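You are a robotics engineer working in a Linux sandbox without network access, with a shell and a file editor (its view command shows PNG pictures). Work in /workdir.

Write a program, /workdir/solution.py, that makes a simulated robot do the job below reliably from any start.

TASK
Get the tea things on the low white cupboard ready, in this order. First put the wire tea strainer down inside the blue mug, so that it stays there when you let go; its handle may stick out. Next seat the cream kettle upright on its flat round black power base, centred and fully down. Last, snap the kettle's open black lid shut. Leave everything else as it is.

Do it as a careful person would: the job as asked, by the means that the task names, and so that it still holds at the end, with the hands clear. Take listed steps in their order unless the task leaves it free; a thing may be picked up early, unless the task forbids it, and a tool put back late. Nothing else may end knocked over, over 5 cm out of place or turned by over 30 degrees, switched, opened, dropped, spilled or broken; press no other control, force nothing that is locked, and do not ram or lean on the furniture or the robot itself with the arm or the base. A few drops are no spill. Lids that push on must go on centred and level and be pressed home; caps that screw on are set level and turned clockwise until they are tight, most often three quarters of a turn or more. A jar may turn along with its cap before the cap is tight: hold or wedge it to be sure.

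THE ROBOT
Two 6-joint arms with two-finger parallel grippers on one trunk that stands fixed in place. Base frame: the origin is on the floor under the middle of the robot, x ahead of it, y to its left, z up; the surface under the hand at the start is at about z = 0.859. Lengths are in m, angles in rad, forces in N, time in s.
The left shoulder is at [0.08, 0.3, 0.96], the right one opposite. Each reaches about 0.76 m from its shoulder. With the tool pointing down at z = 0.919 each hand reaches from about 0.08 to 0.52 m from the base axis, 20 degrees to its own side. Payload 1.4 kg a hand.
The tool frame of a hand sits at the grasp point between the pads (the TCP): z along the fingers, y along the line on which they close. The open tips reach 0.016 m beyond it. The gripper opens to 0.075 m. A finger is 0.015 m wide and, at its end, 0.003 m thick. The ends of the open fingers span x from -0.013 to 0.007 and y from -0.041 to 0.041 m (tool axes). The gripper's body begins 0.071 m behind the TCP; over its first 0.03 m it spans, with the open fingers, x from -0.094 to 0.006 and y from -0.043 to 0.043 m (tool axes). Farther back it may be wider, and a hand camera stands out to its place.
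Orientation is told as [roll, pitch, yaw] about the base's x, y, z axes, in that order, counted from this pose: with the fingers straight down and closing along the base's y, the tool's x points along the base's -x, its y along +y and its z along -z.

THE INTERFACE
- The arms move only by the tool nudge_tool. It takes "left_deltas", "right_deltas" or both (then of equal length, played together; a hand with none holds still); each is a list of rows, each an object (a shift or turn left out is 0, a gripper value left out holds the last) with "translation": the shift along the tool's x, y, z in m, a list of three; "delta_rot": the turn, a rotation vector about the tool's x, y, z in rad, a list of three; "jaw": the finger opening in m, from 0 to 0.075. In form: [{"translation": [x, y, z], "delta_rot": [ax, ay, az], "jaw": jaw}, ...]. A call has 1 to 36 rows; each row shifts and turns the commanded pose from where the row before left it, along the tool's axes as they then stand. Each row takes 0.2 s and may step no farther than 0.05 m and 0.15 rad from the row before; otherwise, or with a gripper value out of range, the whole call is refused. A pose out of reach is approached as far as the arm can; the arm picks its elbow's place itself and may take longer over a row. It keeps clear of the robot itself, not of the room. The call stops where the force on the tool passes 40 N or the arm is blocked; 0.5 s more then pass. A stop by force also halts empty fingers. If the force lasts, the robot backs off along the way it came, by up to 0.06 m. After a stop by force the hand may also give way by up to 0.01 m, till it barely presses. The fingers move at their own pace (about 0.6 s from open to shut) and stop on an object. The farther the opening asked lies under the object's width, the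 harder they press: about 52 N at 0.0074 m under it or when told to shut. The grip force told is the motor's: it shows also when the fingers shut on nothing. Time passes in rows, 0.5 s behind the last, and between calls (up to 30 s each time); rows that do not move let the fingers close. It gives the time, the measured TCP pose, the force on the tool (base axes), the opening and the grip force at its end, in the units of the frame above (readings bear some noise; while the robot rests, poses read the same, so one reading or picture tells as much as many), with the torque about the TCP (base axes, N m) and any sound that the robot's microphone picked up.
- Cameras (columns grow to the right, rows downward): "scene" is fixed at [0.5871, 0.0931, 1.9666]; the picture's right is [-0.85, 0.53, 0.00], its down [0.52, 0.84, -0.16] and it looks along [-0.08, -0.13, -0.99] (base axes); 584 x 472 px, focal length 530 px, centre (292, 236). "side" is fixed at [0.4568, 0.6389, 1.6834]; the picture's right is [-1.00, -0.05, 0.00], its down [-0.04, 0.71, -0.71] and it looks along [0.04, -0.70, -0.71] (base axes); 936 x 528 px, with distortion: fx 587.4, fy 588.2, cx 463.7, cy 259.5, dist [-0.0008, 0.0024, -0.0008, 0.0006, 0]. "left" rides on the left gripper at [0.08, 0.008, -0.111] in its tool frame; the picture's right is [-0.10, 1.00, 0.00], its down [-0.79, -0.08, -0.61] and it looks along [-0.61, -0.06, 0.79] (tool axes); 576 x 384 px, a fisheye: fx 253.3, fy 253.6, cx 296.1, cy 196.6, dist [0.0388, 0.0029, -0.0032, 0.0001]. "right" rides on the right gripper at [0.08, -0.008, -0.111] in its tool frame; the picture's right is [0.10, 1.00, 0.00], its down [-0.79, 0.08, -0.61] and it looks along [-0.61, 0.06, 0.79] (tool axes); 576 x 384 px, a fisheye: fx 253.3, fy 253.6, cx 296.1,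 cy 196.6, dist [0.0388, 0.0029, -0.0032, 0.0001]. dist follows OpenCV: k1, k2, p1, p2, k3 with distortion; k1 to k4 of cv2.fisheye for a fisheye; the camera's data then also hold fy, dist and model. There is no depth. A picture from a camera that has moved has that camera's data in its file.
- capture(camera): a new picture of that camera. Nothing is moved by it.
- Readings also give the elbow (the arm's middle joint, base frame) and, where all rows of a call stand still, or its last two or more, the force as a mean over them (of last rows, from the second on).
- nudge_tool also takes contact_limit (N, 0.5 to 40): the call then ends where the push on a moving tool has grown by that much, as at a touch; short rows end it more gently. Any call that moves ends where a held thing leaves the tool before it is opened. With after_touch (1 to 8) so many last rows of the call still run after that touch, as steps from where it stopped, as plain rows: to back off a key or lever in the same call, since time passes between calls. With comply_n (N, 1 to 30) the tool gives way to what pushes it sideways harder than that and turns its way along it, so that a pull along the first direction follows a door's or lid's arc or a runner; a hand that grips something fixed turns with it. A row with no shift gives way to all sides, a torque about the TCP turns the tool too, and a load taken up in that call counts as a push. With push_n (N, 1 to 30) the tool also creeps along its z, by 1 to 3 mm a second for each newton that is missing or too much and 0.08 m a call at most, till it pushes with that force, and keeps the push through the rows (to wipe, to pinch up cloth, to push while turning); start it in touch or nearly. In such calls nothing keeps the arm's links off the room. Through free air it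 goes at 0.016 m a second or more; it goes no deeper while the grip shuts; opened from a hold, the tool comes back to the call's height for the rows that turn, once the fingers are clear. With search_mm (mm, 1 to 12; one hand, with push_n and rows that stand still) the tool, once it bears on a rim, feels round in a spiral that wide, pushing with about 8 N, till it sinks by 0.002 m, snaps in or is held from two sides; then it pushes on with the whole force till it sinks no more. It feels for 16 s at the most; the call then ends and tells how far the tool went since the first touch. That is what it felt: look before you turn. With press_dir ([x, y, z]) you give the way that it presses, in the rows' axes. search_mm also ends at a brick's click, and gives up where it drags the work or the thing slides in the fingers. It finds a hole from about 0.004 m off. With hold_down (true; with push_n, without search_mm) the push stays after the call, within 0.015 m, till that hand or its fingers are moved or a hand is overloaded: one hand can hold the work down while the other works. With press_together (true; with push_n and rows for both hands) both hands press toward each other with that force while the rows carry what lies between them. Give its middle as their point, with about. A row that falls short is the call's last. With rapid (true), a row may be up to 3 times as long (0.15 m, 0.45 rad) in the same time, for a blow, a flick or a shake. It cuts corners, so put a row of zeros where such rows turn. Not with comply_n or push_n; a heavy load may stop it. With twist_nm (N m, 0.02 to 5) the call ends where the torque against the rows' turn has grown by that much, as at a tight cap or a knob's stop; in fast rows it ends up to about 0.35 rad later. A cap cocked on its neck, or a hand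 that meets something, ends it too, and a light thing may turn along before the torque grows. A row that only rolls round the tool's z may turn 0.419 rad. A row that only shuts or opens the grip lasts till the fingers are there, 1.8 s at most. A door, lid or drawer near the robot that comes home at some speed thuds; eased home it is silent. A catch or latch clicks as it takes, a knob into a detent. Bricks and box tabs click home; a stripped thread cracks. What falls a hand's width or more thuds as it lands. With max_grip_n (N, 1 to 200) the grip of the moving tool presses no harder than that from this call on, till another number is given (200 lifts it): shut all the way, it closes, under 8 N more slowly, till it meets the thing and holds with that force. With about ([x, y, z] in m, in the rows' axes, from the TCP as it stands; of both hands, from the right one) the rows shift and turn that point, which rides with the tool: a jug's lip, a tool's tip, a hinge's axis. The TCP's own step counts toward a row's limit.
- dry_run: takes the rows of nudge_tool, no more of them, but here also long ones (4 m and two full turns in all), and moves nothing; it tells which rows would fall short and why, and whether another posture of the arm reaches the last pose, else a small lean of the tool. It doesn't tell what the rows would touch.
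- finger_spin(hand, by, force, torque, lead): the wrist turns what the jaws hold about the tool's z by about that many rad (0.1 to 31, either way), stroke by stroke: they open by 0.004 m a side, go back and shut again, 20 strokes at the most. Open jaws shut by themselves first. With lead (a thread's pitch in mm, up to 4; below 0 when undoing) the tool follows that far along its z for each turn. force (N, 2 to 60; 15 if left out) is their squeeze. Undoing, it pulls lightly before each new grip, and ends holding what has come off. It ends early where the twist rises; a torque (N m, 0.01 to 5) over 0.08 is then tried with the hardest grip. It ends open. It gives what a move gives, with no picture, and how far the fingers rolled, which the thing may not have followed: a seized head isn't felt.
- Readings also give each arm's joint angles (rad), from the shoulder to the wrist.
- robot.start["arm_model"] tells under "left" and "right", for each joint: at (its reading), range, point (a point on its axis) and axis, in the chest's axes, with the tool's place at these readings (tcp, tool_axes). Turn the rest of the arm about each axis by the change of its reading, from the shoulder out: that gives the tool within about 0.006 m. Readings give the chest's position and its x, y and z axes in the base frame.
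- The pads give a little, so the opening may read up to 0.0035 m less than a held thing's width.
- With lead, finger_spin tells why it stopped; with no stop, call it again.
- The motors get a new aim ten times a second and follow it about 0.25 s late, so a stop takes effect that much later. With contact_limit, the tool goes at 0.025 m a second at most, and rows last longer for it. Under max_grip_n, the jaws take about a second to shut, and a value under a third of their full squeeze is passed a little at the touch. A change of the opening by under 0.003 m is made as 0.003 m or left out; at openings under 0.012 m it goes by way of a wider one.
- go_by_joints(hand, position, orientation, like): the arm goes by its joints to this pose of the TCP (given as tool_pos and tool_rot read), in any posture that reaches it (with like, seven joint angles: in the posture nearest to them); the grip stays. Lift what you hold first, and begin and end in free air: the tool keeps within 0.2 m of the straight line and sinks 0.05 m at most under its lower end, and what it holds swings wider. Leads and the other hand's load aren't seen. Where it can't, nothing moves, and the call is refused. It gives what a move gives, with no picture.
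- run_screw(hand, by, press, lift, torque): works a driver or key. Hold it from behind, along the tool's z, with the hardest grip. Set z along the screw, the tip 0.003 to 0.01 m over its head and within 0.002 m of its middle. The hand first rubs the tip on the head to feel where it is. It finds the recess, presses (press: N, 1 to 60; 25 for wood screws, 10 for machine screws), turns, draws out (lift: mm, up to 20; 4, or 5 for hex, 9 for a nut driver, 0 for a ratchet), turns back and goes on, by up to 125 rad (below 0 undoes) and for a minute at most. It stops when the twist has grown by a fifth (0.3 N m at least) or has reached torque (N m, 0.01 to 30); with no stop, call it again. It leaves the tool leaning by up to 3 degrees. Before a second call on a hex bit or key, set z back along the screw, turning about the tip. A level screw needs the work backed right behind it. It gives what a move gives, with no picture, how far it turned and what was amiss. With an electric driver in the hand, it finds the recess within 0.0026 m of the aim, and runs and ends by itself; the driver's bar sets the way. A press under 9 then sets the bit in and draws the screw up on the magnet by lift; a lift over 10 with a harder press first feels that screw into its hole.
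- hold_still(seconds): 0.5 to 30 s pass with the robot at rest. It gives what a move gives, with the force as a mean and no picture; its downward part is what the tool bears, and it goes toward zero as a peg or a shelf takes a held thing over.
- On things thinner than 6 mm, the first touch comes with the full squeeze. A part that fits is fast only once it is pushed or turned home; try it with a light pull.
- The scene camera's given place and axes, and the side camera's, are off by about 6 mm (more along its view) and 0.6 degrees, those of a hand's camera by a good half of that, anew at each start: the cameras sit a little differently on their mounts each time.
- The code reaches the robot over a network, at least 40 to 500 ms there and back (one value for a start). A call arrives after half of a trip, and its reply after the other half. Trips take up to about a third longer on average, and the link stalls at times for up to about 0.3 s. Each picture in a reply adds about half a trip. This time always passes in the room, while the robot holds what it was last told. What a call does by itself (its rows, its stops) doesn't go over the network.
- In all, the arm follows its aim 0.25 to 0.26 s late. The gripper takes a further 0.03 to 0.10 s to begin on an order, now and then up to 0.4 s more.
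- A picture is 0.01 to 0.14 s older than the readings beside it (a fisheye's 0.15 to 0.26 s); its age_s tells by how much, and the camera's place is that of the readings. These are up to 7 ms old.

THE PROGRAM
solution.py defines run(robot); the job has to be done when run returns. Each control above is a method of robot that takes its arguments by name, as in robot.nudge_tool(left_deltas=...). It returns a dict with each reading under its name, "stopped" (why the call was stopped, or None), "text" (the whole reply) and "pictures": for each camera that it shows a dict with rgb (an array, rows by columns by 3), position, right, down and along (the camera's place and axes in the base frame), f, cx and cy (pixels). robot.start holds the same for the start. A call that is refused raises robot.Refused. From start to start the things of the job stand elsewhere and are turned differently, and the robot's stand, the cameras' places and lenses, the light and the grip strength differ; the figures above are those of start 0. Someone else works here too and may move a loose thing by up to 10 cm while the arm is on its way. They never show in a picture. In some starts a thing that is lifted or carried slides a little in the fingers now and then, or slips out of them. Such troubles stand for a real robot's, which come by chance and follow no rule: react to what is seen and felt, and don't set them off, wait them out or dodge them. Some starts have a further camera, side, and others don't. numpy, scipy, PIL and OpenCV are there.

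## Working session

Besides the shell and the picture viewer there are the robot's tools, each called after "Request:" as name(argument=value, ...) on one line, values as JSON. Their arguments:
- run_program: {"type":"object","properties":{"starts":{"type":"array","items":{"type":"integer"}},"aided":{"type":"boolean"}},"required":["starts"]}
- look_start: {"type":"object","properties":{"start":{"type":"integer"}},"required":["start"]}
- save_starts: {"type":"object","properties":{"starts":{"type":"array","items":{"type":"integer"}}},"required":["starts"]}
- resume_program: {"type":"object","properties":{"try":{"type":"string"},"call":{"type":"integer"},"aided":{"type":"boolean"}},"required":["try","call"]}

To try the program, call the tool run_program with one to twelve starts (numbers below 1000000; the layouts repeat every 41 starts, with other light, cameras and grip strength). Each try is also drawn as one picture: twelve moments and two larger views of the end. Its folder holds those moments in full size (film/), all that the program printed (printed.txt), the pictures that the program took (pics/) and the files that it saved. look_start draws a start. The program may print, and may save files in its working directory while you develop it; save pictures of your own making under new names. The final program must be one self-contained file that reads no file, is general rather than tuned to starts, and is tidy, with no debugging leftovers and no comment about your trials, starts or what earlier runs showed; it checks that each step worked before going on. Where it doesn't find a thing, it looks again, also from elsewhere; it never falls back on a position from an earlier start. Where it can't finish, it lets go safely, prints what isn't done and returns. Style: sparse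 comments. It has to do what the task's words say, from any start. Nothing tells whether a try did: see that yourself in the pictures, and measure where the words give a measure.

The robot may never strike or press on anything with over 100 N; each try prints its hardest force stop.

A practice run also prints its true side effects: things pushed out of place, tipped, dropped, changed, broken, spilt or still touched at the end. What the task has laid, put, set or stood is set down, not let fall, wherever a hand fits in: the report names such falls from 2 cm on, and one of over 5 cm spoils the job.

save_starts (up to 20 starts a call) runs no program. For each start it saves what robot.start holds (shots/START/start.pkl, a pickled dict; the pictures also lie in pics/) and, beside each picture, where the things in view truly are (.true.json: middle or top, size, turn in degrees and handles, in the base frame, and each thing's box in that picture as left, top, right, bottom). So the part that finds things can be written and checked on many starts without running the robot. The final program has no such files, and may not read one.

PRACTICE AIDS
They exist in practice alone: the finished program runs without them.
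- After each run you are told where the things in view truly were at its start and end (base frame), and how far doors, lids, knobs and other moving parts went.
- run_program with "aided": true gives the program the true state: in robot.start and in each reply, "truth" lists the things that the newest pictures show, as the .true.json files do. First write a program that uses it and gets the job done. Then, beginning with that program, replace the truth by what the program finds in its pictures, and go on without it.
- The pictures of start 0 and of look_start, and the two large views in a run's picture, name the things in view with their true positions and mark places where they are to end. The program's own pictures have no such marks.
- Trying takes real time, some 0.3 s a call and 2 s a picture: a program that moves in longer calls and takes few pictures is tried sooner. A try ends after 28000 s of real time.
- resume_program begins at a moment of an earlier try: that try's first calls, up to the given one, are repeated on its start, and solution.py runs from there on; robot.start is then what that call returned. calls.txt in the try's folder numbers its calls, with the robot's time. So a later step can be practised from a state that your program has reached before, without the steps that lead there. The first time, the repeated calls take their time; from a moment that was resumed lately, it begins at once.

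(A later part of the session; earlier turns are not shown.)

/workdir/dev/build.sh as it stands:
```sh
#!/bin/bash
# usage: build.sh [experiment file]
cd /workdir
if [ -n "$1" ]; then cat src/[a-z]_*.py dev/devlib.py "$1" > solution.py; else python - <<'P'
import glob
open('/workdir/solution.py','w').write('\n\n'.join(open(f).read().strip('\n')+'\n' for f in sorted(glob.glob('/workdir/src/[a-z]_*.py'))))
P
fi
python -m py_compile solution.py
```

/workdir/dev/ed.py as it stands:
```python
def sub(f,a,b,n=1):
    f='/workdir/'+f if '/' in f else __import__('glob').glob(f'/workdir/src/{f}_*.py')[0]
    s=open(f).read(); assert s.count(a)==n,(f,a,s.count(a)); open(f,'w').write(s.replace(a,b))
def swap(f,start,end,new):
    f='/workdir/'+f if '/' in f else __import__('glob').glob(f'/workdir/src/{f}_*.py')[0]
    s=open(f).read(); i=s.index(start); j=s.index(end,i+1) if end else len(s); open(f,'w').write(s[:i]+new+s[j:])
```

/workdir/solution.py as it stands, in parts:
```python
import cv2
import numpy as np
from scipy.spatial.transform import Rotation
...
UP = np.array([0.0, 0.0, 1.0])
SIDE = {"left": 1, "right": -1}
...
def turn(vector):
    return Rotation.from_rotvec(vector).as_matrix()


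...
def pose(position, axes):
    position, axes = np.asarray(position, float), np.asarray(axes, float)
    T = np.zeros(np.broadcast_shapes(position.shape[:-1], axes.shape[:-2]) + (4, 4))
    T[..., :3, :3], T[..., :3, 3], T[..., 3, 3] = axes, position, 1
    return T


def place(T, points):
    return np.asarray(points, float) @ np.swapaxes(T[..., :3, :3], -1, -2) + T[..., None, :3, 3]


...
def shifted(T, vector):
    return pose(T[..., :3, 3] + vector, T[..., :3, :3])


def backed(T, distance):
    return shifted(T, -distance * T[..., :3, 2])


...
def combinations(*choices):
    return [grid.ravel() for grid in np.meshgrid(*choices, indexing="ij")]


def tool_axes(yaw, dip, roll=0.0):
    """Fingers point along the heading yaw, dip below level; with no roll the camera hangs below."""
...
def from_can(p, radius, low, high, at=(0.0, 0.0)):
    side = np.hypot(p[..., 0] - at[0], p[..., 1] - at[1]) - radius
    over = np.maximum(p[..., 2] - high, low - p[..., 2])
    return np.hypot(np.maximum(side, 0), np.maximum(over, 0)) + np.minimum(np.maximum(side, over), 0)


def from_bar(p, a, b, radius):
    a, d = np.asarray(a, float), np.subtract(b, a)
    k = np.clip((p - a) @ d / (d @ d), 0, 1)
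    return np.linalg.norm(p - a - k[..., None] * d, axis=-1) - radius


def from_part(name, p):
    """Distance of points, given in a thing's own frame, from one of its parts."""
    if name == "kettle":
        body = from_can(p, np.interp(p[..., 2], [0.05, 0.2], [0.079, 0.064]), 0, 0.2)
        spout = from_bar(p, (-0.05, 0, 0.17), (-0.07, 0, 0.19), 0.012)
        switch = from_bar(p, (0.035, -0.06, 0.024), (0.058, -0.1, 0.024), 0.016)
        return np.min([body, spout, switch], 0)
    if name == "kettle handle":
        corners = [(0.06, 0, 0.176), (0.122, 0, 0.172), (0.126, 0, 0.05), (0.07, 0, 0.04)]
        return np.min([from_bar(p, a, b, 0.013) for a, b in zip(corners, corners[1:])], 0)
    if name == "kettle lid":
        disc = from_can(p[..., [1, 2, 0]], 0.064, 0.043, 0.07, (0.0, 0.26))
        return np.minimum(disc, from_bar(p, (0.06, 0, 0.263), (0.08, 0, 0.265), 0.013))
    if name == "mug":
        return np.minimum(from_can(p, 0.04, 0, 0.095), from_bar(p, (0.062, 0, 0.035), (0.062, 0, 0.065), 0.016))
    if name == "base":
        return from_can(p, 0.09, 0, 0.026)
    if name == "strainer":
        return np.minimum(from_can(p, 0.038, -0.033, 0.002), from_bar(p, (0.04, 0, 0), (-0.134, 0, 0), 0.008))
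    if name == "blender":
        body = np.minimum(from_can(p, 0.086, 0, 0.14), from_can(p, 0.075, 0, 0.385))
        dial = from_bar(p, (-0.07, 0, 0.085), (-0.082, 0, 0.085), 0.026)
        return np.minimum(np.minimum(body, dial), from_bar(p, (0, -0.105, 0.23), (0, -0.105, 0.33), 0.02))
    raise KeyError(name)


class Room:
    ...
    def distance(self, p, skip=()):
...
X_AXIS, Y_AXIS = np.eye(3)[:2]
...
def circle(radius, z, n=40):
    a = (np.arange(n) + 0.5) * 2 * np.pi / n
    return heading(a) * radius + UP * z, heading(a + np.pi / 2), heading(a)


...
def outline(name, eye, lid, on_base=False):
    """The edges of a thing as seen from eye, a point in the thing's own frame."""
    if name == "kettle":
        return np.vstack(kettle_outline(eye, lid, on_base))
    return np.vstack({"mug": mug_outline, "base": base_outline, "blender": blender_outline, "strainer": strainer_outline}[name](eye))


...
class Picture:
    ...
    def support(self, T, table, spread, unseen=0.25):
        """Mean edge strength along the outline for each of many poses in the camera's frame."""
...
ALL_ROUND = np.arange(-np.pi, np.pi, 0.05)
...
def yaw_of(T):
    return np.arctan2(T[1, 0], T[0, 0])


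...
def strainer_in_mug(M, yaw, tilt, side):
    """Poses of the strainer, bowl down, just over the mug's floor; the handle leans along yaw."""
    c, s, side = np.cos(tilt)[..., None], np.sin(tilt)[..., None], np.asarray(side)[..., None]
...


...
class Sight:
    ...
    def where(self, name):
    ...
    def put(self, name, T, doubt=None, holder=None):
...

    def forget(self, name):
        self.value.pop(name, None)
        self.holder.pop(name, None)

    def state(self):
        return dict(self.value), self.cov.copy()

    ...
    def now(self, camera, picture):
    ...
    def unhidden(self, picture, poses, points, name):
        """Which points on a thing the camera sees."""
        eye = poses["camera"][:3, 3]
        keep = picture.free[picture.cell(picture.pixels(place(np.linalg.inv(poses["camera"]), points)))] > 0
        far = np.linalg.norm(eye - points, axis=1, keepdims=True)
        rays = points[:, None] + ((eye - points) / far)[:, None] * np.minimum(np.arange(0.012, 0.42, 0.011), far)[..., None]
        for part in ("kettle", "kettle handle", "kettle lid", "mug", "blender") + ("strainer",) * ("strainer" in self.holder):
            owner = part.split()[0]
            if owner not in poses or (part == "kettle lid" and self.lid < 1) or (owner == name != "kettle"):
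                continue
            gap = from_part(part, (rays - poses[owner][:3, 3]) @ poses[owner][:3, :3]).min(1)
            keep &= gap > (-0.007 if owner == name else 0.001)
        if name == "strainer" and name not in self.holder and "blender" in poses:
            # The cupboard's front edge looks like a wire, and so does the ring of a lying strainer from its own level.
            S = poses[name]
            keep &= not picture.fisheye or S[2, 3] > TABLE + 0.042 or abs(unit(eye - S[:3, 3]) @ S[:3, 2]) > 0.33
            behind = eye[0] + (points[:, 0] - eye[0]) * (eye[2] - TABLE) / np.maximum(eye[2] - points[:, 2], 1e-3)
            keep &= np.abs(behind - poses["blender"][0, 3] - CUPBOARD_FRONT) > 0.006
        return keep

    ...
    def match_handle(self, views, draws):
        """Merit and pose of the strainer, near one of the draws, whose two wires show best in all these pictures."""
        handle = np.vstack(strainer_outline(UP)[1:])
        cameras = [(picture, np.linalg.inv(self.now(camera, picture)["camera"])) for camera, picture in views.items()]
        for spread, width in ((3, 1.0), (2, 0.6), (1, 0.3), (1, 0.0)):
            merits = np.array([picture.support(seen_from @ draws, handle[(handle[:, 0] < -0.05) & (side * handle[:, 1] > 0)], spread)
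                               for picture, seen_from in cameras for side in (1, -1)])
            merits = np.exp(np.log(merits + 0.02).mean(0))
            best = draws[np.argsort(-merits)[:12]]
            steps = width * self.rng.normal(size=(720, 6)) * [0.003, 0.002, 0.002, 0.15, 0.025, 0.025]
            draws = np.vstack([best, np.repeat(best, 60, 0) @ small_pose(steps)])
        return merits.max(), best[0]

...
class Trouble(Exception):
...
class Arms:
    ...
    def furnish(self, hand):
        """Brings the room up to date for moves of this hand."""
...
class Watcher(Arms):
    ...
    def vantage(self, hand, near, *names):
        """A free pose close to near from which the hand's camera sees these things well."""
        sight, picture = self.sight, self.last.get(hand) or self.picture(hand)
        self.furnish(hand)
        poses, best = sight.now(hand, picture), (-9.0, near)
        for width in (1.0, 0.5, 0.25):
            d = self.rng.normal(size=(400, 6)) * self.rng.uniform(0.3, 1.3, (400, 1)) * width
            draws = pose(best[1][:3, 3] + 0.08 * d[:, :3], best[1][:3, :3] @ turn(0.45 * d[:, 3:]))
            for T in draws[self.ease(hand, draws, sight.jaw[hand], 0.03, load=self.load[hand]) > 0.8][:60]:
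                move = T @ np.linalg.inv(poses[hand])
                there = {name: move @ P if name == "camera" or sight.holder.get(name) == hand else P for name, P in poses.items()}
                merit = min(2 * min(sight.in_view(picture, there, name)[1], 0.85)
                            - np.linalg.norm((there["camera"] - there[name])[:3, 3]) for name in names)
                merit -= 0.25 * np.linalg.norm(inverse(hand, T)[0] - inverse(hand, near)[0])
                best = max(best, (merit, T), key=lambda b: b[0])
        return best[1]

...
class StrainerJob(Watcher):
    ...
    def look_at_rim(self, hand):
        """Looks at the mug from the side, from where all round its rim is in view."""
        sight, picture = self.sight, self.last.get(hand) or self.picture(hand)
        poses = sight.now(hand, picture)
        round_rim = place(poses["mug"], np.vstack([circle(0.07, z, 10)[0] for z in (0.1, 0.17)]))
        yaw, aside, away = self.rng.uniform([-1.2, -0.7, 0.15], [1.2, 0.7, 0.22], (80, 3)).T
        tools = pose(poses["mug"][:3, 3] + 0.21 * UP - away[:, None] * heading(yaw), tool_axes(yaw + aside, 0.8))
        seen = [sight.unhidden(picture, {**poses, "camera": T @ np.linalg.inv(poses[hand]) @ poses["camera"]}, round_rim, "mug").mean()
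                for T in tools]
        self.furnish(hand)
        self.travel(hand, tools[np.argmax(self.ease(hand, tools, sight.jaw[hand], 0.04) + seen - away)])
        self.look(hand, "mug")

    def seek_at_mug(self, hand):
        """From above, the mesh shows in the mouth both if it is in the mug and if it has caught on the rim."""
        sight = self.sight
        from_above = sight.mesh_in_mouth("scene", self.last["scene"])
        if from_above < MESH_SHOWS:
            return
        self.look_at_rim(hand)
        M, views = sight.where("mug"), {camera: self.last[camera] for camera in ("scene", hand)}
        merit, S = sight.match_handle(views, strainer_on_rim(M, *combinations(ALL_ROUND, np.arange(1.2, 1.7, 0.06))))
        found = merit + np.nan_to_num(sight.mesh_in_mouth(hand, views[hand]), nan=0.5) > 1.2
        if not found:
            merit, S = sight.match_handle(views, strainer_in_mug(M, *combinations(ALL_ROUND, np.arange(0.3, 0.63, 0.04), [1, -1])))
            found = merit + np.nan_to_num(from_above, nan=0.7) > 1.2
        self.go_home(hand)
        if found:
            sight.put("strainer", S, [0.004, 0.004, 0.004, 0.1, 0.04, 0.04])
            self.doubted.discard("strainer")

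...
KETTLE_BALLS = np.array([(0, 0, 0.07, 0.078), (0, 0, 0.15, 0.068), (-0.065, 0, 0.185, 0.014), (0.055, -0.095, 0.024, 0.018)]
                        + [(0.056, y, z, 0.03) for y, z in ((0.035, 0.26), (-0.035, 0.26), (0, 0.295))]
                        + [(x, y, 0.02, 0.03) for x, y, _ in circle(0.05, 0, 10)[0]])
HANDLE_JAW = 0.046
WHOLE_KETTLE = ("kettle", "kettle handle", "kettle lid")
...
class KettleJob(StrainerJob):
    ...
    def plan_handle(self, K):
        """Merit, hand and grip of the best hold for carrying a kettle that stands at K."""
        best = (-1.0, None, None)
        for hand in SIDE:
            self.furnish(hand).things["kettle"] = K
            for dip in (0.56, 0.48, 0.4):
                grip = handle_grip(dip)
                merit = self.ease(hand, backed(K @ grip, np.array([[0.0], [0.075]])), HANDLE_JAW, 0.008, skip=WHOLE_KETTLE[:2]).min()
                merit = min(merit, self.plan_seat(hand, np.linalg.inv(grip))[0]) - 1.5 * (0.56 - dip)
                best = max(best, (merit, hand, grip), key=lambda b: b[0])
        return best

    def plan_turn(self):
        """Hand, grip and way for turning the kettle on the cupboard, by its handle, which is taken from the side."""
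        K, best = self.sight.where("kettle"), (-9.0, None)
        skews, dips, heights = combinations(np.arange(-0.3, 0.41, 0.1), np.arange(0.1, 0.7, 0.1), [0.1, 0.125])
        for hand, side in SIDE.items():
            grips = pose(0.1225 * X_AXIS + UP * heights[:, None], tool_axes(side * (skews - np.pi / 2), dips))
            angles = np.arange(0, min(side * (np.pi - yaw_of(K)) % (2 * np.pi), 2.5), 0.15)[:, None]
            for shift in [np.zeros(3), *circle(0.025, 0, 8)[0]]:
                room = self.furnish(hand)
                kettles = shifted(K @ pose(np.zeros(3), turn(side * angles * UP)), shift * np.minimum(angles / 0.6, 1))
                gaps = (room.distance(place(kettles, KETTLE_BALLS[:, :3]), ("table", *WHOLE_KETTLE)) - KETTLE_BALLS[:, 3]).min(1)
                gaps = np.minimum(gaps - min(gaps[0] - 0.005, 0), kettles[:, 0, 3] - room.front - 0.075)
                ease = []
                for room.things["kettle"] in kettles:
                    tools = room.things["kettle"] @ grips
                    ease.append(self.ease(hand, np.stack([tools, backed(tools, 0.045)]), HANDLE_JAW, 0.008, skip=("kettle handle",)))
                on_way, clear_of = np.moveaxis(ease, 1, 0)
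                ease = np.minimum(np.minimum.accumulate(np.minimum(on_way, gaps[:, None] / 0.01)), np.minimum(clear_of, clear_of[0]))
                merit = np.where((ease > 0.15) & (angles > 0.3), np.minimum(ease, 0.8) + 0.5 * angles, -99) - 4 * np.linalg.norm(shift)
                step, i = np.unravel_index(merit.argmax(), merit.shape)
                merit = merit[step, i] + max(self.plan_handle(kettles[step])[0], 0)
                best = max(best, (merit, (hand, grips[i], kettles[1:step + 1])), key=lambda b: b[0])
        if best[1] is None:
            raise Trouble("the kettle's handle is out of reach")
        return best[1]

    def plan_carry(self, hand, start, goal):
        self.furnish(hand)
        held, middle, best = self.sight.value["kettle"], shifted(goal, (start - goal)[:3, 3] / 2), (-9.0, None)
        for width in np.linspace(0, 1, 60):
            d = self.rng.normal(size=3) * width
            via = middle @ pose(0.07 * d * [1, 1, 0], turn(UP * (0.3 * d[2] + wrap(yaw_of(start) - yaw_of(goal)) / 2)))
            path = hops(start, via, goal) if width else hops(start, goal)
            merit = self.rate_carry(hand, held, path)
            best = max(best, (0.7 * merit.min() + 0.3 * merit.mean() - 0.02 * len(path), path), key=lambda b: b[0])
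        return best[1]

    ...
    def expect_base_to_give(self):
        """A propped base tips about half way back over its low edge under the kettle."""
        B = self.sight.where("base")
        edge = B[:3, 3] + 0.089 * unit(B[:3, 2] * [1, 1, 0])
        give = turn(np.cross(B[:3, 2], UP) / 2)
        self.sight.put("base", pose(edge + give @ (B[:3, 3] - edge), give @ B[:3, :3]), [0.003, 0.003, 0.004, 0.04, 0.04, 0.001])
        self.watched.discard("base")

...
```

```bash
cd /workdir; python - <<'P'
import sys; sys.path.insert(0,'dev')
from ed import *
swap('e','    def forget(self, name):','    def state(self):','')
sub('b','''    if name == "blender":
        body = np.minimum(from_can(p, 0.086, 0, 0.14), from_can(p, 0.075, 0, 0.385))
        dial = from_bar(p, (-0.07, 0, 0.085), (-0.082, 0, 0.085), 0.026)
        return np.minimum(np.minimum(body, dial), from_bar(p, (0, -0.105, 0.23), (0, -0.105, 0.33), 0.02))
    raise KeyError(name)
''','''    blender = np.minimum(from_can(p, 0.086, 0, 0.14), from_can(p, 0.075, 0, 0.385))
    dial = from_bar(p, (-0.07, 0, 0.085), (-0.082, 0, 0.085), 0.026)
    return np.min([blender, dial, from_bar(p, (0, -0.105, 0.23), (0, -0.105, 0.33), 0.02)], 0)
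''')
sub('c','''    return np.vstack({"mug": mug_outline, "base": base_outline, "blender": blender_outline, "strainer": strainer_outline}[name](eye))''',
'''    shapes = {"mug": mug_outline, "base": base_outline, "blender": blender_outline, "strainer": strainer_outline}
    return np.vstack(shapes[name](eye))''')
sub('e','''        cameras = [(picture, np.linalg.inv(self.now(camera, picture)["camera"])) for camera, picture in views.items()]
''','''        wires = [handle[(handle[:, 0] < -0.05) & (side * handle[:, 1] > 0)] for side in (1, -1)]
        cameras = [(picture, np.linalg.inv(self.now(camera, picture)["camera"])) for camera, picture in views.items()]
''')
sub('e','''            merits = np.array([picture.support(seen_from @ draws, handle[(handle[:, 0] < -0.05) & (side * handle[:, 1] > 0)], spread)
                               for picture, seen_from in cameras for side in (1, -1)])
''','''            merits = np.array([picture.support(seen_from @ draws, wire, spread)
                               for picture, seen_from in cameras for wire in wires])
''')
sub('e','''            # The cupboard's front edge looks like a wire, and so does the ring of a lying strainer from its own level.
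''','''            # A ring seen edge-on tells nothing, and the cupboard's front edge looks like a wire.
''')
sub('g','''                there = {name: move @ P if name == "camera" or sight.holder.get(name) == hand else P for name, P in poses.items()}
''','''                there = {name: move @ P if name in riding else P for name, P in poses.items()}
''')
sub('g','''        poses, best = sight.now(hand, picture), (-9.0, near)
''','''        poses, best = sight.now(hand, picture), (-9.0, near)
        riding = ["camera"] + [name for name, holder in sight.holder.items() if holder == hand]
''')
sub('h','''        seen = [sight.unhidden(picture, {**poses, "camera": T @ np.linalg.inv(poses[hand]) @ poses["camera"]}, round_rim, "mug").mean()
                for T in tools]
''','''        cameras = tools @ np.linalg.inv(poses[hand]) @ poses["camera"]
        seen = [sight.unhidden(picture, {**poses, "camera": camera}, round_rim, "mug").mean() for camera in cameras]
''')
sub('h','''            merit, S = sight.match_handle(views, strainer_in_mug(M, *combinations(ALL_ROUND, np.arange(0.3, 0.63, 0.04), [1, -1])))
''','''            leans = combinations(ALL_ROUND, np.arange(0.3, 0.63, 0.04), [1, -1])
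            merit, S = sight.match_handle(views, strainer_in_mug(M, *leans))
''')
sub('i','''                merit = self.ease(hand, backed(K @ grip, np.array([[0.0], [0.075]])), HANDLE_JAW, 0.008, skip=WHOLE_KETTLE[:2]).min()
''','''                tools = np.stack([K @ grip, backed(K @ grip, 0.075)])
                merit = self.ease(hand, tools, HANDLE_JAW, 0.008, skip=("kettle", "kettle handle")).min()
''')
swap('i','    def plan_turn(self):','    def plan_carry(','''    def rate_turn(self, hand, kettles, grips):
        """For each grip, the ease of turning the kettle up to each of these poses and letting go there."""
        room, ease = self.furnish(hand), []
        gaps = room.distance(place(kettles, KETTLE_BALLS[:, :3]), ("table", *WHOLE_KETTLE)) - KETTLE_BALLS[:, 3]
        gaps = np.minimum(gaps.min(1) - min(gaps[0].min() - 0.005, 0), kettles[:, 0, 3] - room.front - 0.075)
        for K in kettles:
            room.things["kettle"] = K
            tools = np.stack([K @ grips, backed(K @ grips, 0.045)])
            ease.append(self.ease(hand, tools, HANDLE_JAW, 0.008, skip=("kettle handle",)))
        on_way, clear_of = np.moveaxis(ease, 1, 0)
        on_way = np.minimum.accumulate(np.minimum(on_way, gaps[:, None] / 0.01))
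        return np.minimum(on_way, np.minimum(clear_of, clear_of[0]))

    def plan_turn(self):
        """Hand, grip and way for turning the kettle on the cupboard, by its handle, which is taken from the side."""
        K, best = self.sight.where("kettle"), (-9.0, None)
        skews, dips, heights = combinations(np.arange(-0.3, 0.41, 0.1), np.arange(0.1, 0.7, 0.1), [0.1, 0.125])
        for hand, side in SIDE.items():
            grips = pose(0.1225 * X_AXIS + UP * heights[:, None], tool_axes(side * (skews - np.pi / 2), dips))
            angles = np.arange(0, min(side * (np.pi - yaw_of(K)) % (2 * np.pi), 2.5), 0.15)[:, None]
            for shift in [np.zeros(3), *circle(0.025, 0, 8)[0]]:
                kettles = shifted(K @ pose(np.zeros(3), turn(side * angles * UP)), shift * np.minimum(angles / 0.6, 1))
                ease = self.rate_turn(hand, kettles, grips)
                merit = np.where((ease > 0.15) & (angles > 0.3), np.minimum(ease, 0.8) + 0.5 * angles, -99)
                step, i = np.unravel_index(merit.argmax(), merit.shape)
                merit = merit[step, i] - 4 * np.linalg.norm(shift) + max(self.plan_handle(kettles[step])[0], 0)
                best = max(best, (merit, (hand, grips[i], kettles[1:step + 1])), key=lambda b: b[0])
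        if best[1] is None:
            raise Trouble("the kettle's handle is out of reach")
        return best[1]

''')
sub('i','''        self.sight.put("base", pose(edge + give @ (B[:3, 3] - edge), give @ B[:3, :3]), [0.003, 0.003, 0.004, 0.04, 0.04, 0.001])
''','''        tipped = pose(edge + give @ (B[:3, 3] - edge), give @ B[:3, :3])
        self.sight.put("base", tipped, [0.003, 0.003, 0.004, 0.04, 0.04, 0.001])
''')
sub('a','''import cv2
import numpy as np''','''"""Puts the tea strainer in the mug, seats the kettle on its base and snaps its lid shut."""

import cv2
import numpy as np''')
P
dev/build.sh; awk 'length>124{print FNR": "length}' solution.py | paste -sd' '; grep -n "forget" dev/*.py | head -3; python -c "import solution"; cp -r src keep/src_063
```

```text
749: 126 789: 126 914: 127 943: 126 1157: 125 1694: 125 1717: 125 1948: 126
```

Request:
run_program(starts=[40,41,42,43,44,45,46,47,48,49])

```text
start 40: the program ran to its end; ended at 1235 s after 869 calls; force stops 0; side effects: none; picture: runs/063_start40/film.png
truly, at the start (base frame, m): tea strainer middle [0.422, -0.183, 0.884], turned 89.0 degrees; mug top [0.575, -0.131, 0.867], turned 3.0 degrees; kettle middle [0.455, -0.015, 0.958], turned -165.0 degrees; kettle base top [0.707, 0.051, 0.891], turned 175.0 degrees; kettle lid middle [0.434, -0.021, 1.116], turned to 81.9 degrees (shut 0.0, open 82.0); blender speed dial middle [0.477, -0.34, 0.945], turned to 0.0 degrees (shut 0.0, open 120.0); right cupboard door middle [0.367, -0.294, 0.67], turned to 0.0 degrees (shut 0.0, open 108.0); kettle switch middle [0.406, 0.072, 0.882], turned to 0.0 degrees (shut 0.0, open 14.0); left cupboard door middle [0.367, 0.154, 0.67], turned to 0.0 degrees (shut 0.0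, open 108.0); blender middle [0.57, -0.34, 0.935], turned -90.0 degrees; mug middle [0.593, -0.13, 0.907], turned 3.0 degrees; blender jug middle [0.57, -0.365, 1.113], turned -90.0 degrees; kettle base middle [0.707, 0.05, 0.886], turned 175.0 degrees; blender lid middle [0.57, -0.34, 1.222], turned -90.0 degrees
truly, at the end (base frame, m): tea strainer middle [0.586, -0.132, 0.95], turned -162.0 degrees; mug top [0.568, -0.137, 0.867], turned 11.0 degrees; kettle middle [0.702, 0.067, 0.978], turned 160.0 degrees; kettle base top [0.738, 0.049, 0.883], turned 179.0 degrees; kettle lid middle [0.675, 0.087, 1.135], turned to 82.0 degrees (shut 0.0, open 82.0); blender speed dial middle [0.477, -0.34, 0.945], turned to 0.0 degrees (shut 0.0, open 120.0); blender jug middle [0.57, -0.365, 1.113], turned -90.0 degrees; blender lid middle [0.57, -0.34, 1.222], turned -90.0 degrees; blender middle [0.57, -0.34, 0.935], turned -90.0 degrees
truly, parts that move: kettle lid turns from 0 (shut) to 82 (open) degrees: 81.9 at the start, 81.7 to 82 on the way, 82 at the end; blender speed dial turns from 0 (shut) to 120 (open) degrees: 0 at the start, 0 to 0 on the way, 0 at the end; right cupboard door turns from 0 (shut) to 108 (open) degrees: 0 at the start, 0 to 0 on the way, 0 at the end; kettle switch turns from 0 (shut) to 14 (open) degrees: 0 at the start, 0 to 0 on the way, 0 at the end; left cupboard door turns from 0 (shut) to 108 (open) degrees: 0 at the start, 0 to 0 on the way, 0 at the end
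Done: looking round.
Trying again: the strainer isn't where it was.
Done: strainer in the mug.
Trying again: the base has moved.
Trying again: the kettle can't be centred over the base.
Trying again: the base has moved.
Trying again: the kettle can't be centred over the base.
Trying again: the kettle can't be centred over the base.
Trying again: the base has moved.
Trying again: the base has moved.
Stopped: the kettle isn't seated on its base. Not done: kettle on its base, lid shut, last check.

start 41: the program ran to its end; ended at 331 s after 186 calls; force stops 0; side effects: none; picture: runs/063_start41/film.png
truly, at the start (base frame, m): tea strainer middle [0.49, -0.18, 0.884], turned -90.0 degrees; mug top [0.749, -0.082, 0.867], turned 44.0 degrees; kettle middle [0.569, 0.02, 0.958], turned -180.0 degrees; kettle base top [0.679, 0.255, 0.877], turned 139.0 degrees; kettle lid middle [0.547, 0.019, 1.116], turned to 81.9 degrees (shut 0.0, open 82.0); blender speed dial middle [0.527, -0.34, 0.945], turned to 0.0 degrees (shut 0.0, open 120.0); right cupboard door middle [0.417, -0.294, 0.67], turned to 0.0 degrees (shut 0.0, open 108.0); blender middle [0.62, -0.34, 0.935], turned -90.0 degrees; kettle switch middle [0.545, 0.117, 0.882], turned to -0.0 degrees (shut 0.0, open 14.0); blender drive middle [0.62, -0.34, 1.006], turned to 0.0 degrees (shut 0.0, open 180.0); left cupboard door middle [0.417, 0.154, 0.67], turned to 0.0 degrees (shut 0.0, open 108.0); kettle base middle [0.679, 0.255, 0.871], turned 139.0 degrees; blender jug middle [0.62, -0.365, 1.113], turned -90.0 degrees; kettle base cord middle [0.734, 0.12, 0.918]; blender lid middle [0.62, -0.34, 1.222], turned -90.0 degrees; blender cord middle [0.812, -0.24, 0.889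]
truly, at the end (base frame, m): tea strainer middle [0.763, -0.074, 0.951], turned -148.0 degrees; mug top [0.749, -0.082, 0.867], turned 44.0 degrees; kettle middle [0.645, 0.259, 0.974], turned 176.0 degrees; kettle base top [0.679, 0.255, 0.877], turned 139.0 degrees; kettle lid middle [0.673, 0.256, 1.075], turned to -0.0 degrees (shut 0.0, open 82.0); blender speed dial middle [0.527, -0.34, 0.945], turned to 0.0 degrees (shut 0.0, open 120.0); blender jug middle [0.62, -0.365, 1.113], turned -90.0 degrees; blender lid middle [0.62, -0.34, 1.222], turned -90.0 degrees; blender drive middle [0.62, -0.34, 1.006], turned to 0.0 degrees (shut 0.0, open 180.0); blender middle [0.62, -0.34, 0.935], turned -90.0 degrees; kettle switch middle [0.628, 0.357, 0.898], turned to 0.0 degrees (shut 0.0, open 14.0)
truly, parts that move: kettle lid turns from 0 (shut) to 82 (open) degrees: 81.9 at the start, -0 to 82 on the way, -0 at the end; blender speed dial turns from 0 (shut) to 120 (open) degrees: 0 at the start, 0 to 0 on the way, 0 at the end; right cupboard door turns from 0 (shut) to 108 (open) degrees: 0 at the start, 0 to 0 on the way, 0 at the end; kettle switch turns from 0 (shut) to 14 (open) degrees: -0 at the start, -0 to -0 on the way, 0 at the end; blender drive turns from 0 (shut) to 180 (open) degrees: 0 at the start, 0 to 0 on the way, 0 at the end; left cupboard door turns from 0 (shut) to 108 (open) degrees: 0 at the start, 0 to 0 on the way, 0 at the end
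Done: looking round.
Trying again: the strainer isn't where it was.
Done: strainer in the mug.
Done: kettle on its base.
Done: lid shut.
Done: last check.

start 42: the program ran to its end; ended at 183 s after 138 calls; force stops 0; side effects: none; picture: runs/063_start42/film.png
truly, at the start (base frame, m): tea strainer middle [0.375, -0.207, 0.884], turned -84.0 degrees; mug top [0.581, -0.149, 0.867], turned 173.0 degrees; kettle middle [0.459, 0.04, 0.958], turned 167.0 degrees; kettle base top [0.666, 0.159, 0.877], turned -40.0 degrees; kettle lid middle [0.438, 0.044, 1.116], turned to 81.9 degrees (shut 0.0, open 82.0); blender speed dial middle [0.427, -0.34, 0.945], turned to 0.0 degrees (shut 0.0, open 120.0); kettle switch middle [0.457, 0.139, 0.882], turned to -0.0 degrees (shut 0.0, open 14.0); right cupboard door middle [0.317, -0.294, 0.67], turned to 0.0 degrees (shut 0.0, open 108.0); blender middle [0.52, -0.34, 0.935], turned -90.0 degrees; blender drive middle [0.52, -0.34, 1.006], turned to 0.0 degrees (shut 0.0, open 180.0); left cupboard door middle [0.317, 0.154, 0.67], turned to 0.0 degrees (shut 0.0, open 108.0); blender jug middle [0.52, -0.365, 1.113], turned -90.0 degrees; kettle base middle [0.666, 0.159, 0.871], turned -40.0 degrees; mug middle [0.563, -0.147, 0.907], turned 173.0 degrees; blender lid middle [0.52, -0.34, 1.222], turned -90.0 degrees; blender cord middle [0.712, -0.24, 0.889]
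truly, at the end (base frame, m): tea strainer middle [0.596, -0.146, 0.954], turned -167.0 degrees; mug top [0.583, -0.149, 0.867], turned 174.0 degrees; kettle middle [0.638, 0.167, 0.974], turned 167.0 degrees; kettle base top [0.666, 0.159, 0.877], turned -40.0 degrees; kettle lid middle [0.665, 0.16, 1.075], turned to -0.0 degrees (shut 0.0, open 82.0); blender speed dial middle [0.427, -0.34, 0.945], turned to 0.0 degrees (shut 0.0, open 120.0); blender jug middle [0.52, -0.365, 1.113], turned -90.0 degrees; blender lid middle [0.52, -0.34, 1.222], turned -90.0 degrees; blender drive middle [0.52, -0.34, 1.006], turned to 0.0 degrees (shut 0.0, open 180.0); blender middle [0.52, -0.34, 0.935], turned -90.0 degrees; kettle switch middle [0.635, 0.266, 0.898], turned to 0.0 degrees (shut 0.0, open 14.0)
truly, parts that move: kettle lid turns from 0 (shut) to 82 (open) degrees: 81.9 at the start, -0 to 81.9 on the way, -0 at the end; blender speed dial turns from 0 (shut) to 120 (open) degrees: 0 at the start, 0 to 0 on the way, 0 at the end; kettle switch turns from 0 (shut) to 14 (open) degrees: -0 at the start, -0 to -0 on the way, 0 at the end; right cupboard door turns from 0 (shut) to 108 (open) degrees: 0 at the start, 0 to 0 on the way, 0 at the end; blender drive turns from 0 (shut) to 180 (open) degrees: 0 at the start, 0 to 0 on the way, 0 at the end; left cupboard door turns from 0 (shut) to 108 (open) degrees: 0 at the start, 0 to 0 on the way, 0 at the end
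Done: looking round.
Done: strainer in the mug.
Done: kettle on its base.
Done: lid shut.
Done: last check.

start 43: the program ran to its end; ended at 217 s after 136 calls; force stops 0; side effects: none; picture: runs/063_start43/film.png
truly, at the start (base frame, m): tea strainer middle [0.454, -0.141, 0.884], turned 173.0 degrees; mug top [0.622, -0.15, 0.867], turned 2.0 degrees; kettle middle [0.519, 0.02, 0.958], turned -180.0 degrees; kettle base top [0.716, 0.159, 0.877], turned -14.0 degrees; kettle lid middle [0.497, 0.019, 1.116], turned to 81.9 degrees (shut 0.0, open 82.0); blender speed dial middle [0.477, -0.34, 0.945], turned to 0.0 degrees (shut 0.0, open 120.0); kettle switch middle [0.495, 0.117, 0.882], turned to -0.0 degrees (shut 0.0, open 14.0); right cupboard door middle [0.367, -0.294, 0.67], turned to 0.0 degrees (shut 0.0, open 108.0); left cupboard door middle [0.367, 0.154, 0.67], turned to 0.0 degrees (shut 0.0, open 108.0); blender middle [0.57, -0.34, 0.935], turned -90.0 degrees; blender drive middle [0.57, -0.34, 1.006], turned to 0.0 degrees (shut 0.0, open 180.0); blender jug middle [0.57, -0.365, 1.113], turned -90.0 degrees; kettle base middle [0.716, 0.159, 0.871], turned -14.0 degrees; mug middle [0.64, -0.149, 0.907], turned 2.0 degrees; blender lid middle [0.57, -0.34, 1.222], turned -90.0 degrees; kettle base cord middle [0.812, 0.154, 0.897]
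truly, at the end (base frame, m): tea strainer middle [0.638, -0.145, 0.953], turned -163.0 degrees; mug top [0.622, -0.15, 0.867], turned 2.0 degrees; kettle middle [0.686, 0.165, 0.974], turned 168.0 degrees; kettle base top [0.716, 0.159, 0.877], turned -14.0 degrees; kettle lid middle [0.713, 0.159, 1.075], turned to -0.0 degrees (shut 0.0, open 82.0); blender speed dial middle [0.477, -0.34, 0.945], turned to 0.0 degrees (shut 0.0, open 120.0); blender jug middle [0.57, -0.365, 1.113], turned -90.0 degrees; blender lid middle [0.57, -0.34, 1.222], turned -90.0 degrees; blender drive middle [0.57, -0.34, 1.006], turned to 0.0 degrees (shut 0.0, open 180.0); blender middle [0.57, -0.34, 0.935], turned -90.0 degrees
truly, parts that move: kettle lid turns from 0 (shut) to 82 (open) degrees: 81.9 at the start, -0 to 82 on the way, -0 at the end; blender speed dial turns from 0 (shut) to 120 (open) degrees: 0 at the start, 0 to 0 on the way, 0 at the end; kettle switch turns from 0 (shut) to 14 (open) degrees: -0 at the start, -0 to -0 on the way, 0 at the end; right cupboard door turns from 0 (shut) to 108 (open) degrees: 0 at the start, 0 to 0 on the way, 0 at the end; left cupboard door turns from 0 (shut) to 108 (open) degrees: 0 at the start, 0 to 0 on the way, 0 at the end; blender drive turns from 0 (shut) to 180 (open) degrees: 0 at the start, 0 to 0 on the way, 0 at the end
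Done: looking round.
Done: strainer in the mug.
Done: kettle on its base.
Done: lid shut.
Done: last check.

start 44: the program ran to its end; ended at 243 s after 145 calls; force stops 0; side effects: none; picture: runs/063_start44/film.png
truly, at the start (base frame, m): tea strainer middle [0.422, -0.2, 0.884], turned -85.0 degrees; mug top [0.603, -0.118, 0.867], turned -180.0 degrees; kettle middle [0.501, 0.049, 0.958], turned 164.0 degrees; kettle base top [0.641, 0.319, 0.877], turned -73.0 degrees; kettle lid middle [0.48, 0.054, 1.116], turned to 81.9 degrees (shut 0.0, open 82.0); blender speed dial middle [0.477, -0.29, 0.945], turned to 0.0 degrees (shut 0.0, open 120.0); kettle switch middle [0.504, 0.148, 0.882], turned to -0.0 degrees (shut 0.0, open 14.0); right cupboard door middle [0.367, -0.244, 0.67], turned to 0.0 degrees (shut 0.0, open 108.0); left cupboard door middle [0.367, 0.204, 0.67], turned to 0.0 degrees (shut 0.0, open 108.0); kettle base middle [0.641, 0.319, 0.871], turned -73.0 degrees; blender middle [0.57, -0.29, 0.935], turned -90.0 degrees; blender jug middle [0.57, -0.315, 1.113], turned -90.0 degrees; mug middle [0.585, -0.118, 0.907], turned -180.0 degrees; kettle base cord middle [0.794, 0.212, 0.896]; blender lid middle [0.57, -0.29, 1.222], turned -90.0 degrees
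truly, at the end (base frame, m): tea strainer middle [0.625, -0.108, 0.952], turned -148.0 degrees; mug top [0.607, -0.119, 0.867], turned -178.0 degrees; kettle middle [0.609, 0.316, 0.974], turned -179.0 degrees; kettle base top [0.641, 0.319, 0.877], turned -73.0 degrees; kettle lid middle [0.637, 0.316, 1.075], turned to -0.0 degrees (shut 0.0, open 82.0); blender speed dial middle [0.477, -0.29, 0.945], turned to 0.0 degrees (shut 0.0, open 120.0); blender jug middle [0.57, -0.315, 1.113], turned -90.0 degrees; blender lid middle [0.57, -0.29, 1.222], turned -90.0 degrees; kettle switch middle [0.582, 0.412, 0.898], turned to 0.0 degrees (shut 0.0, open 14.0); blender middle [0.57, -0.29, 0.935], turned -90.0 degrees; kettle base middle [0.641, 0.319, 0.871], turned -73.0 degrees
truly, parts that move: kettle lid turns from 0 (shut) to 82 (open) degrees: 81.9 at the start, -0 to 81.9 on the way, -0 at the end; blender speed dial turns from 0 (shut) to 120 (open) degrees: 0 at the start, 0 to 0 on the way, 0 at the end; kettle switch turns from 0 (shut) to 14 (open) degrees: -0 at the start, -0 to -0 on the way, 0 at the end; right cupboard door turns from 0 (shut) to 108 (open) degrees: 0 at the start, 0 to 0 on the way, 0 at the end; left cupboard door turns from 0 (shut) to 108 (open) degrees: 0 at the start, 0 to 0 on the way, 0 at the end
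Done: looking round.
Trying again: the strainer isn't where it was.
Done: strainer in the mug.
Done: kettle on its base.
Done: lid shut.
Done: last check.

start 45: the program ran to its end; ended at 208 s after 138 calls; force stops 0; side effects: none; picture: runs/063_start45/film.png
truly, at the start (base frame, m): tea strainer middle [0.44, -0.13, 0.884], turned -90.0 degrees; mug top [0.584, -0.143, 0.867], turned 175.0 degrees; kettle middle [0.5, 0.096, 0.958], turned -180.0 degrees; kettle base top [0.616, 0.291, 0.877], turned 178.0 degrees; kettle lid middle [0.478, 0.095, 1.116], turned to 81.9 degrees (shut 0.0, open 82.0); kettle switch middle [0.476, 0.193, 0.882], turned to -0.0 degrees (shut 0.0, open 14.0); blender speed dial middle [0.477, -0.29, 0.945], turned to 0.0 degrees (shut 0.0, open 120.0); kettle base middle [0.616, 0.291, 0.871], turned 178.0 degrees; right cupboard door middle [0.367, -0.244, 0.67], turned to 0.0 degrees (shut 0.0, open 108.0); left cupboard door middle [0.367, 0.204, 0.67], turned to 0.0 degrees (shut 0.0, open 108.0); blender middle [0.57, -0.29, 0.935], turned -90.0 degrees; blender drive middle [0.57, -0.29, 1.006], turned to 0.0 degrees (shut 0.0, open 180.0); mug middle [0.566, -0.141, 0.907], turned 175.0 degrees; blender jug middle [0.57, -0.315, 1.113], turned -90.0 degrees; kettle base cord middle [0.71, 0.133, 0.899]; blender lid middle [0.57, -0.29, 1.222], turned -90.0 degrees
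truly, at the end (base frame, m): tea strainer middle [0.59, -0.153, 0.952], turned 150.0 degrees; mug top [0.577, -0.145, 0.867], turned 175.0 degrees; kettle middle [0.583, 0.291, 0.974], turned 180.0 degrees; kettle base top [0.616, 0.291, 0.877], turned 178.0 degrees; kettle lid middle [0.611, 0.29, 1.075], turned to -0.0 degrees (shut 0.0, open 82.0); blender speed dial middle [0.477, -0.29, 0.945], turned to 0.0 degrees (shut 0.0, open 120.0); blender jug middle [0.57, -0.315, 1.113], turned -90.0 degrees; blender lid middle [0.57, -0.29, 1.222], turned -90.0 degrees; blender drive middle [0.57, -0.29, 1.006], turned to 0.0 degrees (shut 0.0, open 180.0); kettle switch middle [0.56, 0.387, 0.898], turned to 0.0 degrees (shut 0.0, open 14.0); blender middle [0.57, -0.29, 0.935], turned -90.0 degrees; kettle base middle [0.616, 0.291, 0.871], turned 178.0 degrees
truly, parts that move: kettle lid turns from 0 (shut) to 82 (open) degrees: 81.9 at the start, -0 to 82 on the way, -0 at the end; kettle switch turns from 0 (shut) to 14 (open) degrees: -0 at the start, -0 to -0 on the way, 0 at the end; blender speed dial turns from 0 (shut) to 120 (open) degrees: 0 at the start, 0 to 0 on the way, 0 at the end; right cupboard door turns from 0 (shut) to 108 (open) degrees: 0 at the start, 0 to 0 on the way, 0 at the end; left cupboard door turns from 0 (shut) to 108 (open) degrees: 0 at the start, 0 to 0 on the way, 0 at the end; blender drive turns from 0 (shut) to 180 (open) degrees: 0 at the start, 0 to 0 on the way, 0 at the end
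Done: looking round.
Done: strainer in the mug.
Done: kettle on its base.
Done: lid shut.
Done: last check.

start 46: the program ran to its end; ended at 394 s after 200 calls; force stops 0; side effects: none; picture: runs/063_start46/film.png
truly, at the start (base frame, m): tea strainer middle [0.506, -0.146, 0.884], turned 0.0 degrees; mug top [0.684, -0.056, 0.867], turned -83.0 degrees; kettle middle [0.519, 0.07, 0.958], turned -180.0 degrees; kettle base top [0.717, 0.209, 0.877], turned 82.0 degrees; kettle lid middle [0.497, 0.069, 1.116], turned to 81.9 degrees (shut 0.0, open 82.0); kettle switch middle [0.495, 0.167, 0.882], turned to -0.0 degrees (shut 0.0, open 14.0); blender speed dial middle [0.477, -0.29, 0.945], turned to 0.0 degrees (shut 0.0, open 120.0); right cupboard door middle [0.367, -0.244, 0.67], turned to 0.0 degrees (shut 0.0, open 108.0); left cupboard door middle [0.367, 0.204, 0.67], turned to 0.0 degrees (shut 0.0, open 108.0); blender middle [0.57, -0.29, 0.935], turned -90.0 degrees; blender drive middle [0.57, -0.29, 1.006], turned to 0.0 degrees (shut 0.0, open 180.0); kettle base middle [0.717, 0.209, 0.871], turned 82.0 degrees; blender jug middle [0.57, -0.315, 1.113], turned -90.0 degrees; kettle base cord middle [0.749, 0.198, 0.909]; blender lid middle [0.57, -0.29, 1.222], turned -90.0 degrees; mug middle [0.686, -0.074, 0.907], turned -83.0 degrees
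truly, at the end (base frame, m): tea strainer middle [0.699, -0.051, 0.954], turned -146.0 degrees; mug top [0.687, -0.058, 0.867], turned -84.0 degrees; kettle middle [0.707, 0.223, 0.98], turned -162.0 degrees; kettle base top [0.723, 0.205, 0.877], turned 83.0 degrees; kettle lid middle [0.732, 0.23, 1.081], turned to -0.0 degrees (shut 0.0, open 82.0); blender speed dial middle [0.477, -0.29, 0.945], turned to 0.0 degrees (shut 0.0, open 120.0); blender jug middle [0.57, -0.315, 1.113], turned -90.0 degrees; blender lid middle [0.57, -0.29, 1.222], turned -90.0 degrees; blender drive middle [0.57, -0.29, 1.006], turned to 0.0 degrees (shut 0.0, open 180.0); blender middle [0.57, -0.29, 0.935], turned -90.0 degrees; kettle switch middle [0.656, 0.309, 0.904], turned to 0.0 degrees (shut 0.0, open 14.0)
truly, parts that move: kettle lid turns from 0 (shut) to 82 (open) degrees: 81.9 at the start, -0 to 82 on the way, -0 at the end; kettle switch turns from 0 (shut) to 14 (open) degrees: -0 at the start, -0 to -0 on the way, 0 at the end; blender speed dial turns from 0 (shut) to 120 (open) degrees: 0 at the start, 0 to 0 on the way, 0 at the end; right cupboard door turns from 0 (shut) to 108 (open) degrees: 0 at the start, 0 to 0 on the way, 0 at the end; left cupboard door turns from 0 (shut) to 108 (open) degrees: 0 at the start, 0 to 0 on the way, 0 at the end; blender drive turns from 0 (shut) to 180 (open) degrees: 0 at the start, 0 to 0 on the way, 0 at the end
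Done: looking round.
Trying again: the strainer isn't in the fingers.
Trying again: the strainer doesn't lie as it seemed to.
Done: strainer in the mug.
Trying again: the left hand was stopped: out of reach.
The base's cord is in the way, so the kettle may not sit level and fully down.
Done: kettle on its base.
Done: lid shut.
Stopped: the kettle doesn't look seated any more. Not done: last check.

start 47: the program ran to its end; ended at 395 s after 224 calls; force stops 0; side effects: none; picture: runs/063_start47/film.png
truly, at the start (base frame, m): tea strainer middle [0.49, -0.23, 0.884], turned -90.0 degrees; mug top [0.628, -0.184, 0.867], turned -96.0 degrees; kettle middle [0.527, -0.008, 0.958], turned 172.0 degrees; kettle base top [0.591, 0.226, 0.877], turned -95.0 degrees; kettle lid middle [0.505, -0.005, 1.116], turned to 81.9 degrees (shut 0.0, open 82.0); blender speed dial middle [0.527, -0.39, 0.945], turned to 0.0 degrees (shut 0.0, open 120.0); kettle base middle [0.591, 0.226, 0.871], turned -95.0 degrees; right cupboard door middle [0.417, -0.344, 0.67], turned to 0.0 degrees (shut 0.0, open 108.0); kettle switch middle [0.516, 0.091, 0.882], turned to -0.0 degrees (shut 0.0, open 14.0); blender middle [0.62, -0.39, 0.935], turned -90.0 degrees; mug middle [0.626, -0.202, 0.907], turned -96.0 degrees; left cupboard door middle [0.417, 0.104, 0.67], turned to 0.0 degrees (shut 0.0, open 108.0); blender jug middle [0.62, -0.415, 1.113], turned -90.0 degrees; blender lid middle [0.62, -0.39, 1.222], turned -90.0 degrees; blender cord middle [0.812, -0.29, 0.889]; kettle base cord middle [0.785, 0.1, 0.901]
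truly, at the end (base frame, m): tea strainer middle [0.647, -0.179, 0.95], turned -162.0 degrees; mug top [0.629, -0.184, 0.867], turned -91.0 degrees; kettle middle [0.559, 0.229, 0.974], turned 173.0 degrees; kettle lid middle [0.587, 0.225, 1.075], turned to -0.0 degrees (shut 0.0, open 82.0); blender speed dial middle [0.527, -0.39, 0.945], turned to 0.0 degrees (shut 0.0, open 120.0); blender jug middle [0.62, -0.415, 1.113], turned -90.0 degrees; kettle switch middle [0.547, 0.327, 0.898], turned to 0.0 degrees (shut 0.0, open 14.0); blender lid middle [0.62, -0.39, 1.222], turned -90.0 degrees; blender middle [0.62, -0.39, 0.935], turned -90.0 degrees; kettle base middle [0.591, 0.226, 0.871], turned -95.0 degrees
truly, parts that move: kettle lid turns from 0 (shut) to 82 (open) degrees: 81.9 at the start, -0 to 82 on the way, -0 at the end; blender speed dial turns from 0 (shut) to 120 (open) degrees: 0 at the start, 0 to 0 on the way, 0 at the end; right cupboard door turns from 0 (shut) to 108 (open) degrees: 0 at the start, 0 to 0 on the way, 0 at the end; kettle switch turns from 0 (shut) to 14 (open) degrees: -0 at the start, -0 to -0 on the way, 0 at the end; left cupboard door turns from 0 (shut) to 108 (open) degrees: 0 at the start, 0 to 0 on the way, 0 at the end
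Done: looking round.
Trying again: the strainer didn't go into the mug.
Done: strainer in the mug.
Trying again: the kettle can't be carried on: it has slipped in the fingers.
Done: kettle on its base.
Done: lid shut.
Done: last check.

start 48: the program ran to its end; ended at 200 s after 146 calls; force stops 0; side effects: none; picture: runs/063_start48/film.png
truly, at the start (base frame, m): tea strainer middle [0.44, -0.13, 0.884], turned -90.0 degrees; mug top [0.593, -0.114, 0.867], turned 155.0 degrees; kettle middle [0.519, 0.07, 0.958], turned -180.0 degrees; kettle base top [0.702, 0.293, 0.877], turned 133.0 degrees; kettle lid middle [0.497, 0.069, 1.116], turned to 81.9 degrees (shut 0.0, open 82.0); kettle switch middle [0.495, 0.167, 0.882], turned to -0.0 degrees (shut 0.0, open 14.0); blender speed dial middle [0.477, -0.29, 0.945], turned to 0.0 degrees (shut 0.0, open 120.0); right cupboard door middle [0.367, -0.244, 0.67], turned to 0.0 degrees (shut 0.0, open 108.0); left cupboard door middle [0.367, 0.204, 0.67], turned to 0.0 degrees (shut 0.0, open 108.0); blender middle [0.57, -0.29, 0.935], turned -90.0 degrees; blender drive middle [0.57, -0.29, 1.006], turned to 0.0 degrees (shut 0.0, open 180.0); kettle base middle [0.702, 0.293, 0.871], turned 133.0 degrees; blender jug middle [0.57, -0.315, 1.113], turned -90.0 degrees; mug middle [0.577, -0.106, 0.907], turned 155.0 degrees; kettle base cord middle [0.712, 0.156, 0.902]; blender lid middle [0.57, -0.29, 1.222], turned -90.0 degrees
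truly, at the end (base frame, m): tea strainer middle [0.612, -0.108, 0.952], turned -157.0 degrees; mug top [0.597, -0.114, 0.867], turned 156.0 degrees; kettle middle [0.669, 0.294, 0.974], turned 180.0 degrees; kettle base top [0.702, 0.293, 0.877], turned 133.0 degrees; kettle lid middle [0.697, 0.293, 1.075], turned to -0.0 degrees (shut 0.0, open 82.0); blender speed dial middle [0.477, -0.29, 0.945], turned to 0.0 degrees (shut 0.0, open 120.0); blender jug middle [0.57, -0.315, 1.113], turned -90.0 degrees; blender lid middle [0.57, -0.29, 1.222], turned -90.0 degrees; blender drive middle [0.57, -0.29, 1.006], turned to 0.0 degrees (shut 0.0, open 180.0); blender middle [0.57, -0.29, 0.935], turned -90.0 degrees; kettle switch middle [0.646, 0.39, 0.898], turned to 0.0 degrees (shut 0.0, open 14.0)
truly, parts that move: kettle lid turns from 0 (shut) to 82 (open) degrees: 81.9 at the start, -0 to 81.9 on the way, -0 at the end; kettle switch turns from 0 (shut) to 14 (open) degrees: -0 at the start, -0 to -0 on the way, 0 at the end; blender speed dial turns from 0 (shut) to 120 (open) degrees: 0 at the start, 0 to 0 on the way, 0 at the end; right cupboard door turns from 0 (shut) to 108 (open) degrees: 0 at the start, 0 to 0 on the way, 0 at the end; left cupboard door turns from 0 (shut) to 108 (open) degrees: 0 at the start, 0 to 0 on the way, 0 at the end; blender drive turns from 0 (shut) to 180 (open) degrees: 0 at the start, 0 to 0 on the way, 0 at the end
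Done: looking round.
Done: strainer in the mug.
Done: kettle on its base.
Done: lid shut.
Done: last check.

start 49: the program ran to its end; ended at 207 s after 159 calls; force stops 0; side effects: none; picture: runs/063_start49/film.png
truly, at the start (base frame, m): tea strainer middle [0.44, -0.23, 0.884], turned -90.0 degrees; mug top [0.645, -0.188, 0.867], turned 172.0 degrees; kettle middle [0.519, -0.03, 0.958], turned -180.0 degrees; kettle base top [0.609, 0.233, 0.877], turned -138.0 degrees; kettle lid middle [0.497, -0.031, 1.116], turned to 81.9 degrees (shut 0.0, open 82.0); blender speed dial middle [0.477, -0.39, 0.945], turned to 0.0 degrees (shut 0.0, open 120.0); kettle base middle [0.609, 0.233, 0.871], turned -138.0 degrees; right cupboard door middle [0.367, -0.344, 0.67], turned to 0.0 degrees (shut 0.0, open 108.0); kettle switch middle [0.495, 0.067, 0.882], turned to -0.0 degrees (shut 0.0, open 14.0); blender middle [0.57, -0.39, 0.935], turned -90.0 degrees; left cupboard door middle [0.367, 0.104, 0.67], turned to 0.0 degrees (shut 0.0, open 108.0); blender jug middle [0.57, -0.415, 1.113], turned -90.0 degrees; mug middle [0.627, -0.186, 0.907], turned 172.0 degrees; kettle base cord middle [0.752, 0.057, 0.889]; blender lid middle [0.57, -0.39, 1.222], turned -90.0 degrees
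truly, at the end (base frame, m): tea strainer middle [0.66, -0.182, 0.951], turned -149.0 degrees; mug top [0.644, -0.19, 0.867], turned 170.0 degrees; kettle middle [0.578, 0.24, 0.974], turned 174.0 degrees; kettle base top [0.609, 0.233, 0.877], turned -138.0 degrees; kettle lid middle [0.606, 0.236, 1.075], turned to -0.0 degrees (shut 0.0, open 82.0); blender speed dial middle [0.477, -0.39, 0.945], turned to 0.0 degrees (shut 0.0, open 120.0); blender jug middle [0.57, -0.415, 1.113], turned -90.0 degrees; blender lid middle [0.57, -0.39, 1.222], turned -90.0 degrees; blender middle [0.57, -0.39, 0.935], turned -90.0 degrees; kettle switch middle [0.564, 0.338, 0.898], turned to 0.0 degrees (shut 0.0, open 14.0)
truly, parts that move: kettle lid turns from 0 (shut) to 82 (open) degrees: 81.9 at the start, -0 to 81.9 on the way, -0 at the end; blender speed dial turns from 0 (shut) to 120 (open) degrees: 0 at the start, 0 to 0 on the way, 0 at the end; right cupboard door turns from 0 (shut) to 108 (open) degrees: 0 at the start, 0 to 0 on the way, 0 at the end; kettle switch turns from 0 (shut) to 14 (open) degrees: -0 at the start, -0 to -0 on the way, 0 at the end; left cupboard door turns from 0 (shut) to 108 (open) degrees: 0 at the start, 0 to 0 on the way, 0 at the end
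Done: looking round.
Done: strainer in the mug.
Done: kettle on its base.
Done: lid shut.
Done: last check.
```

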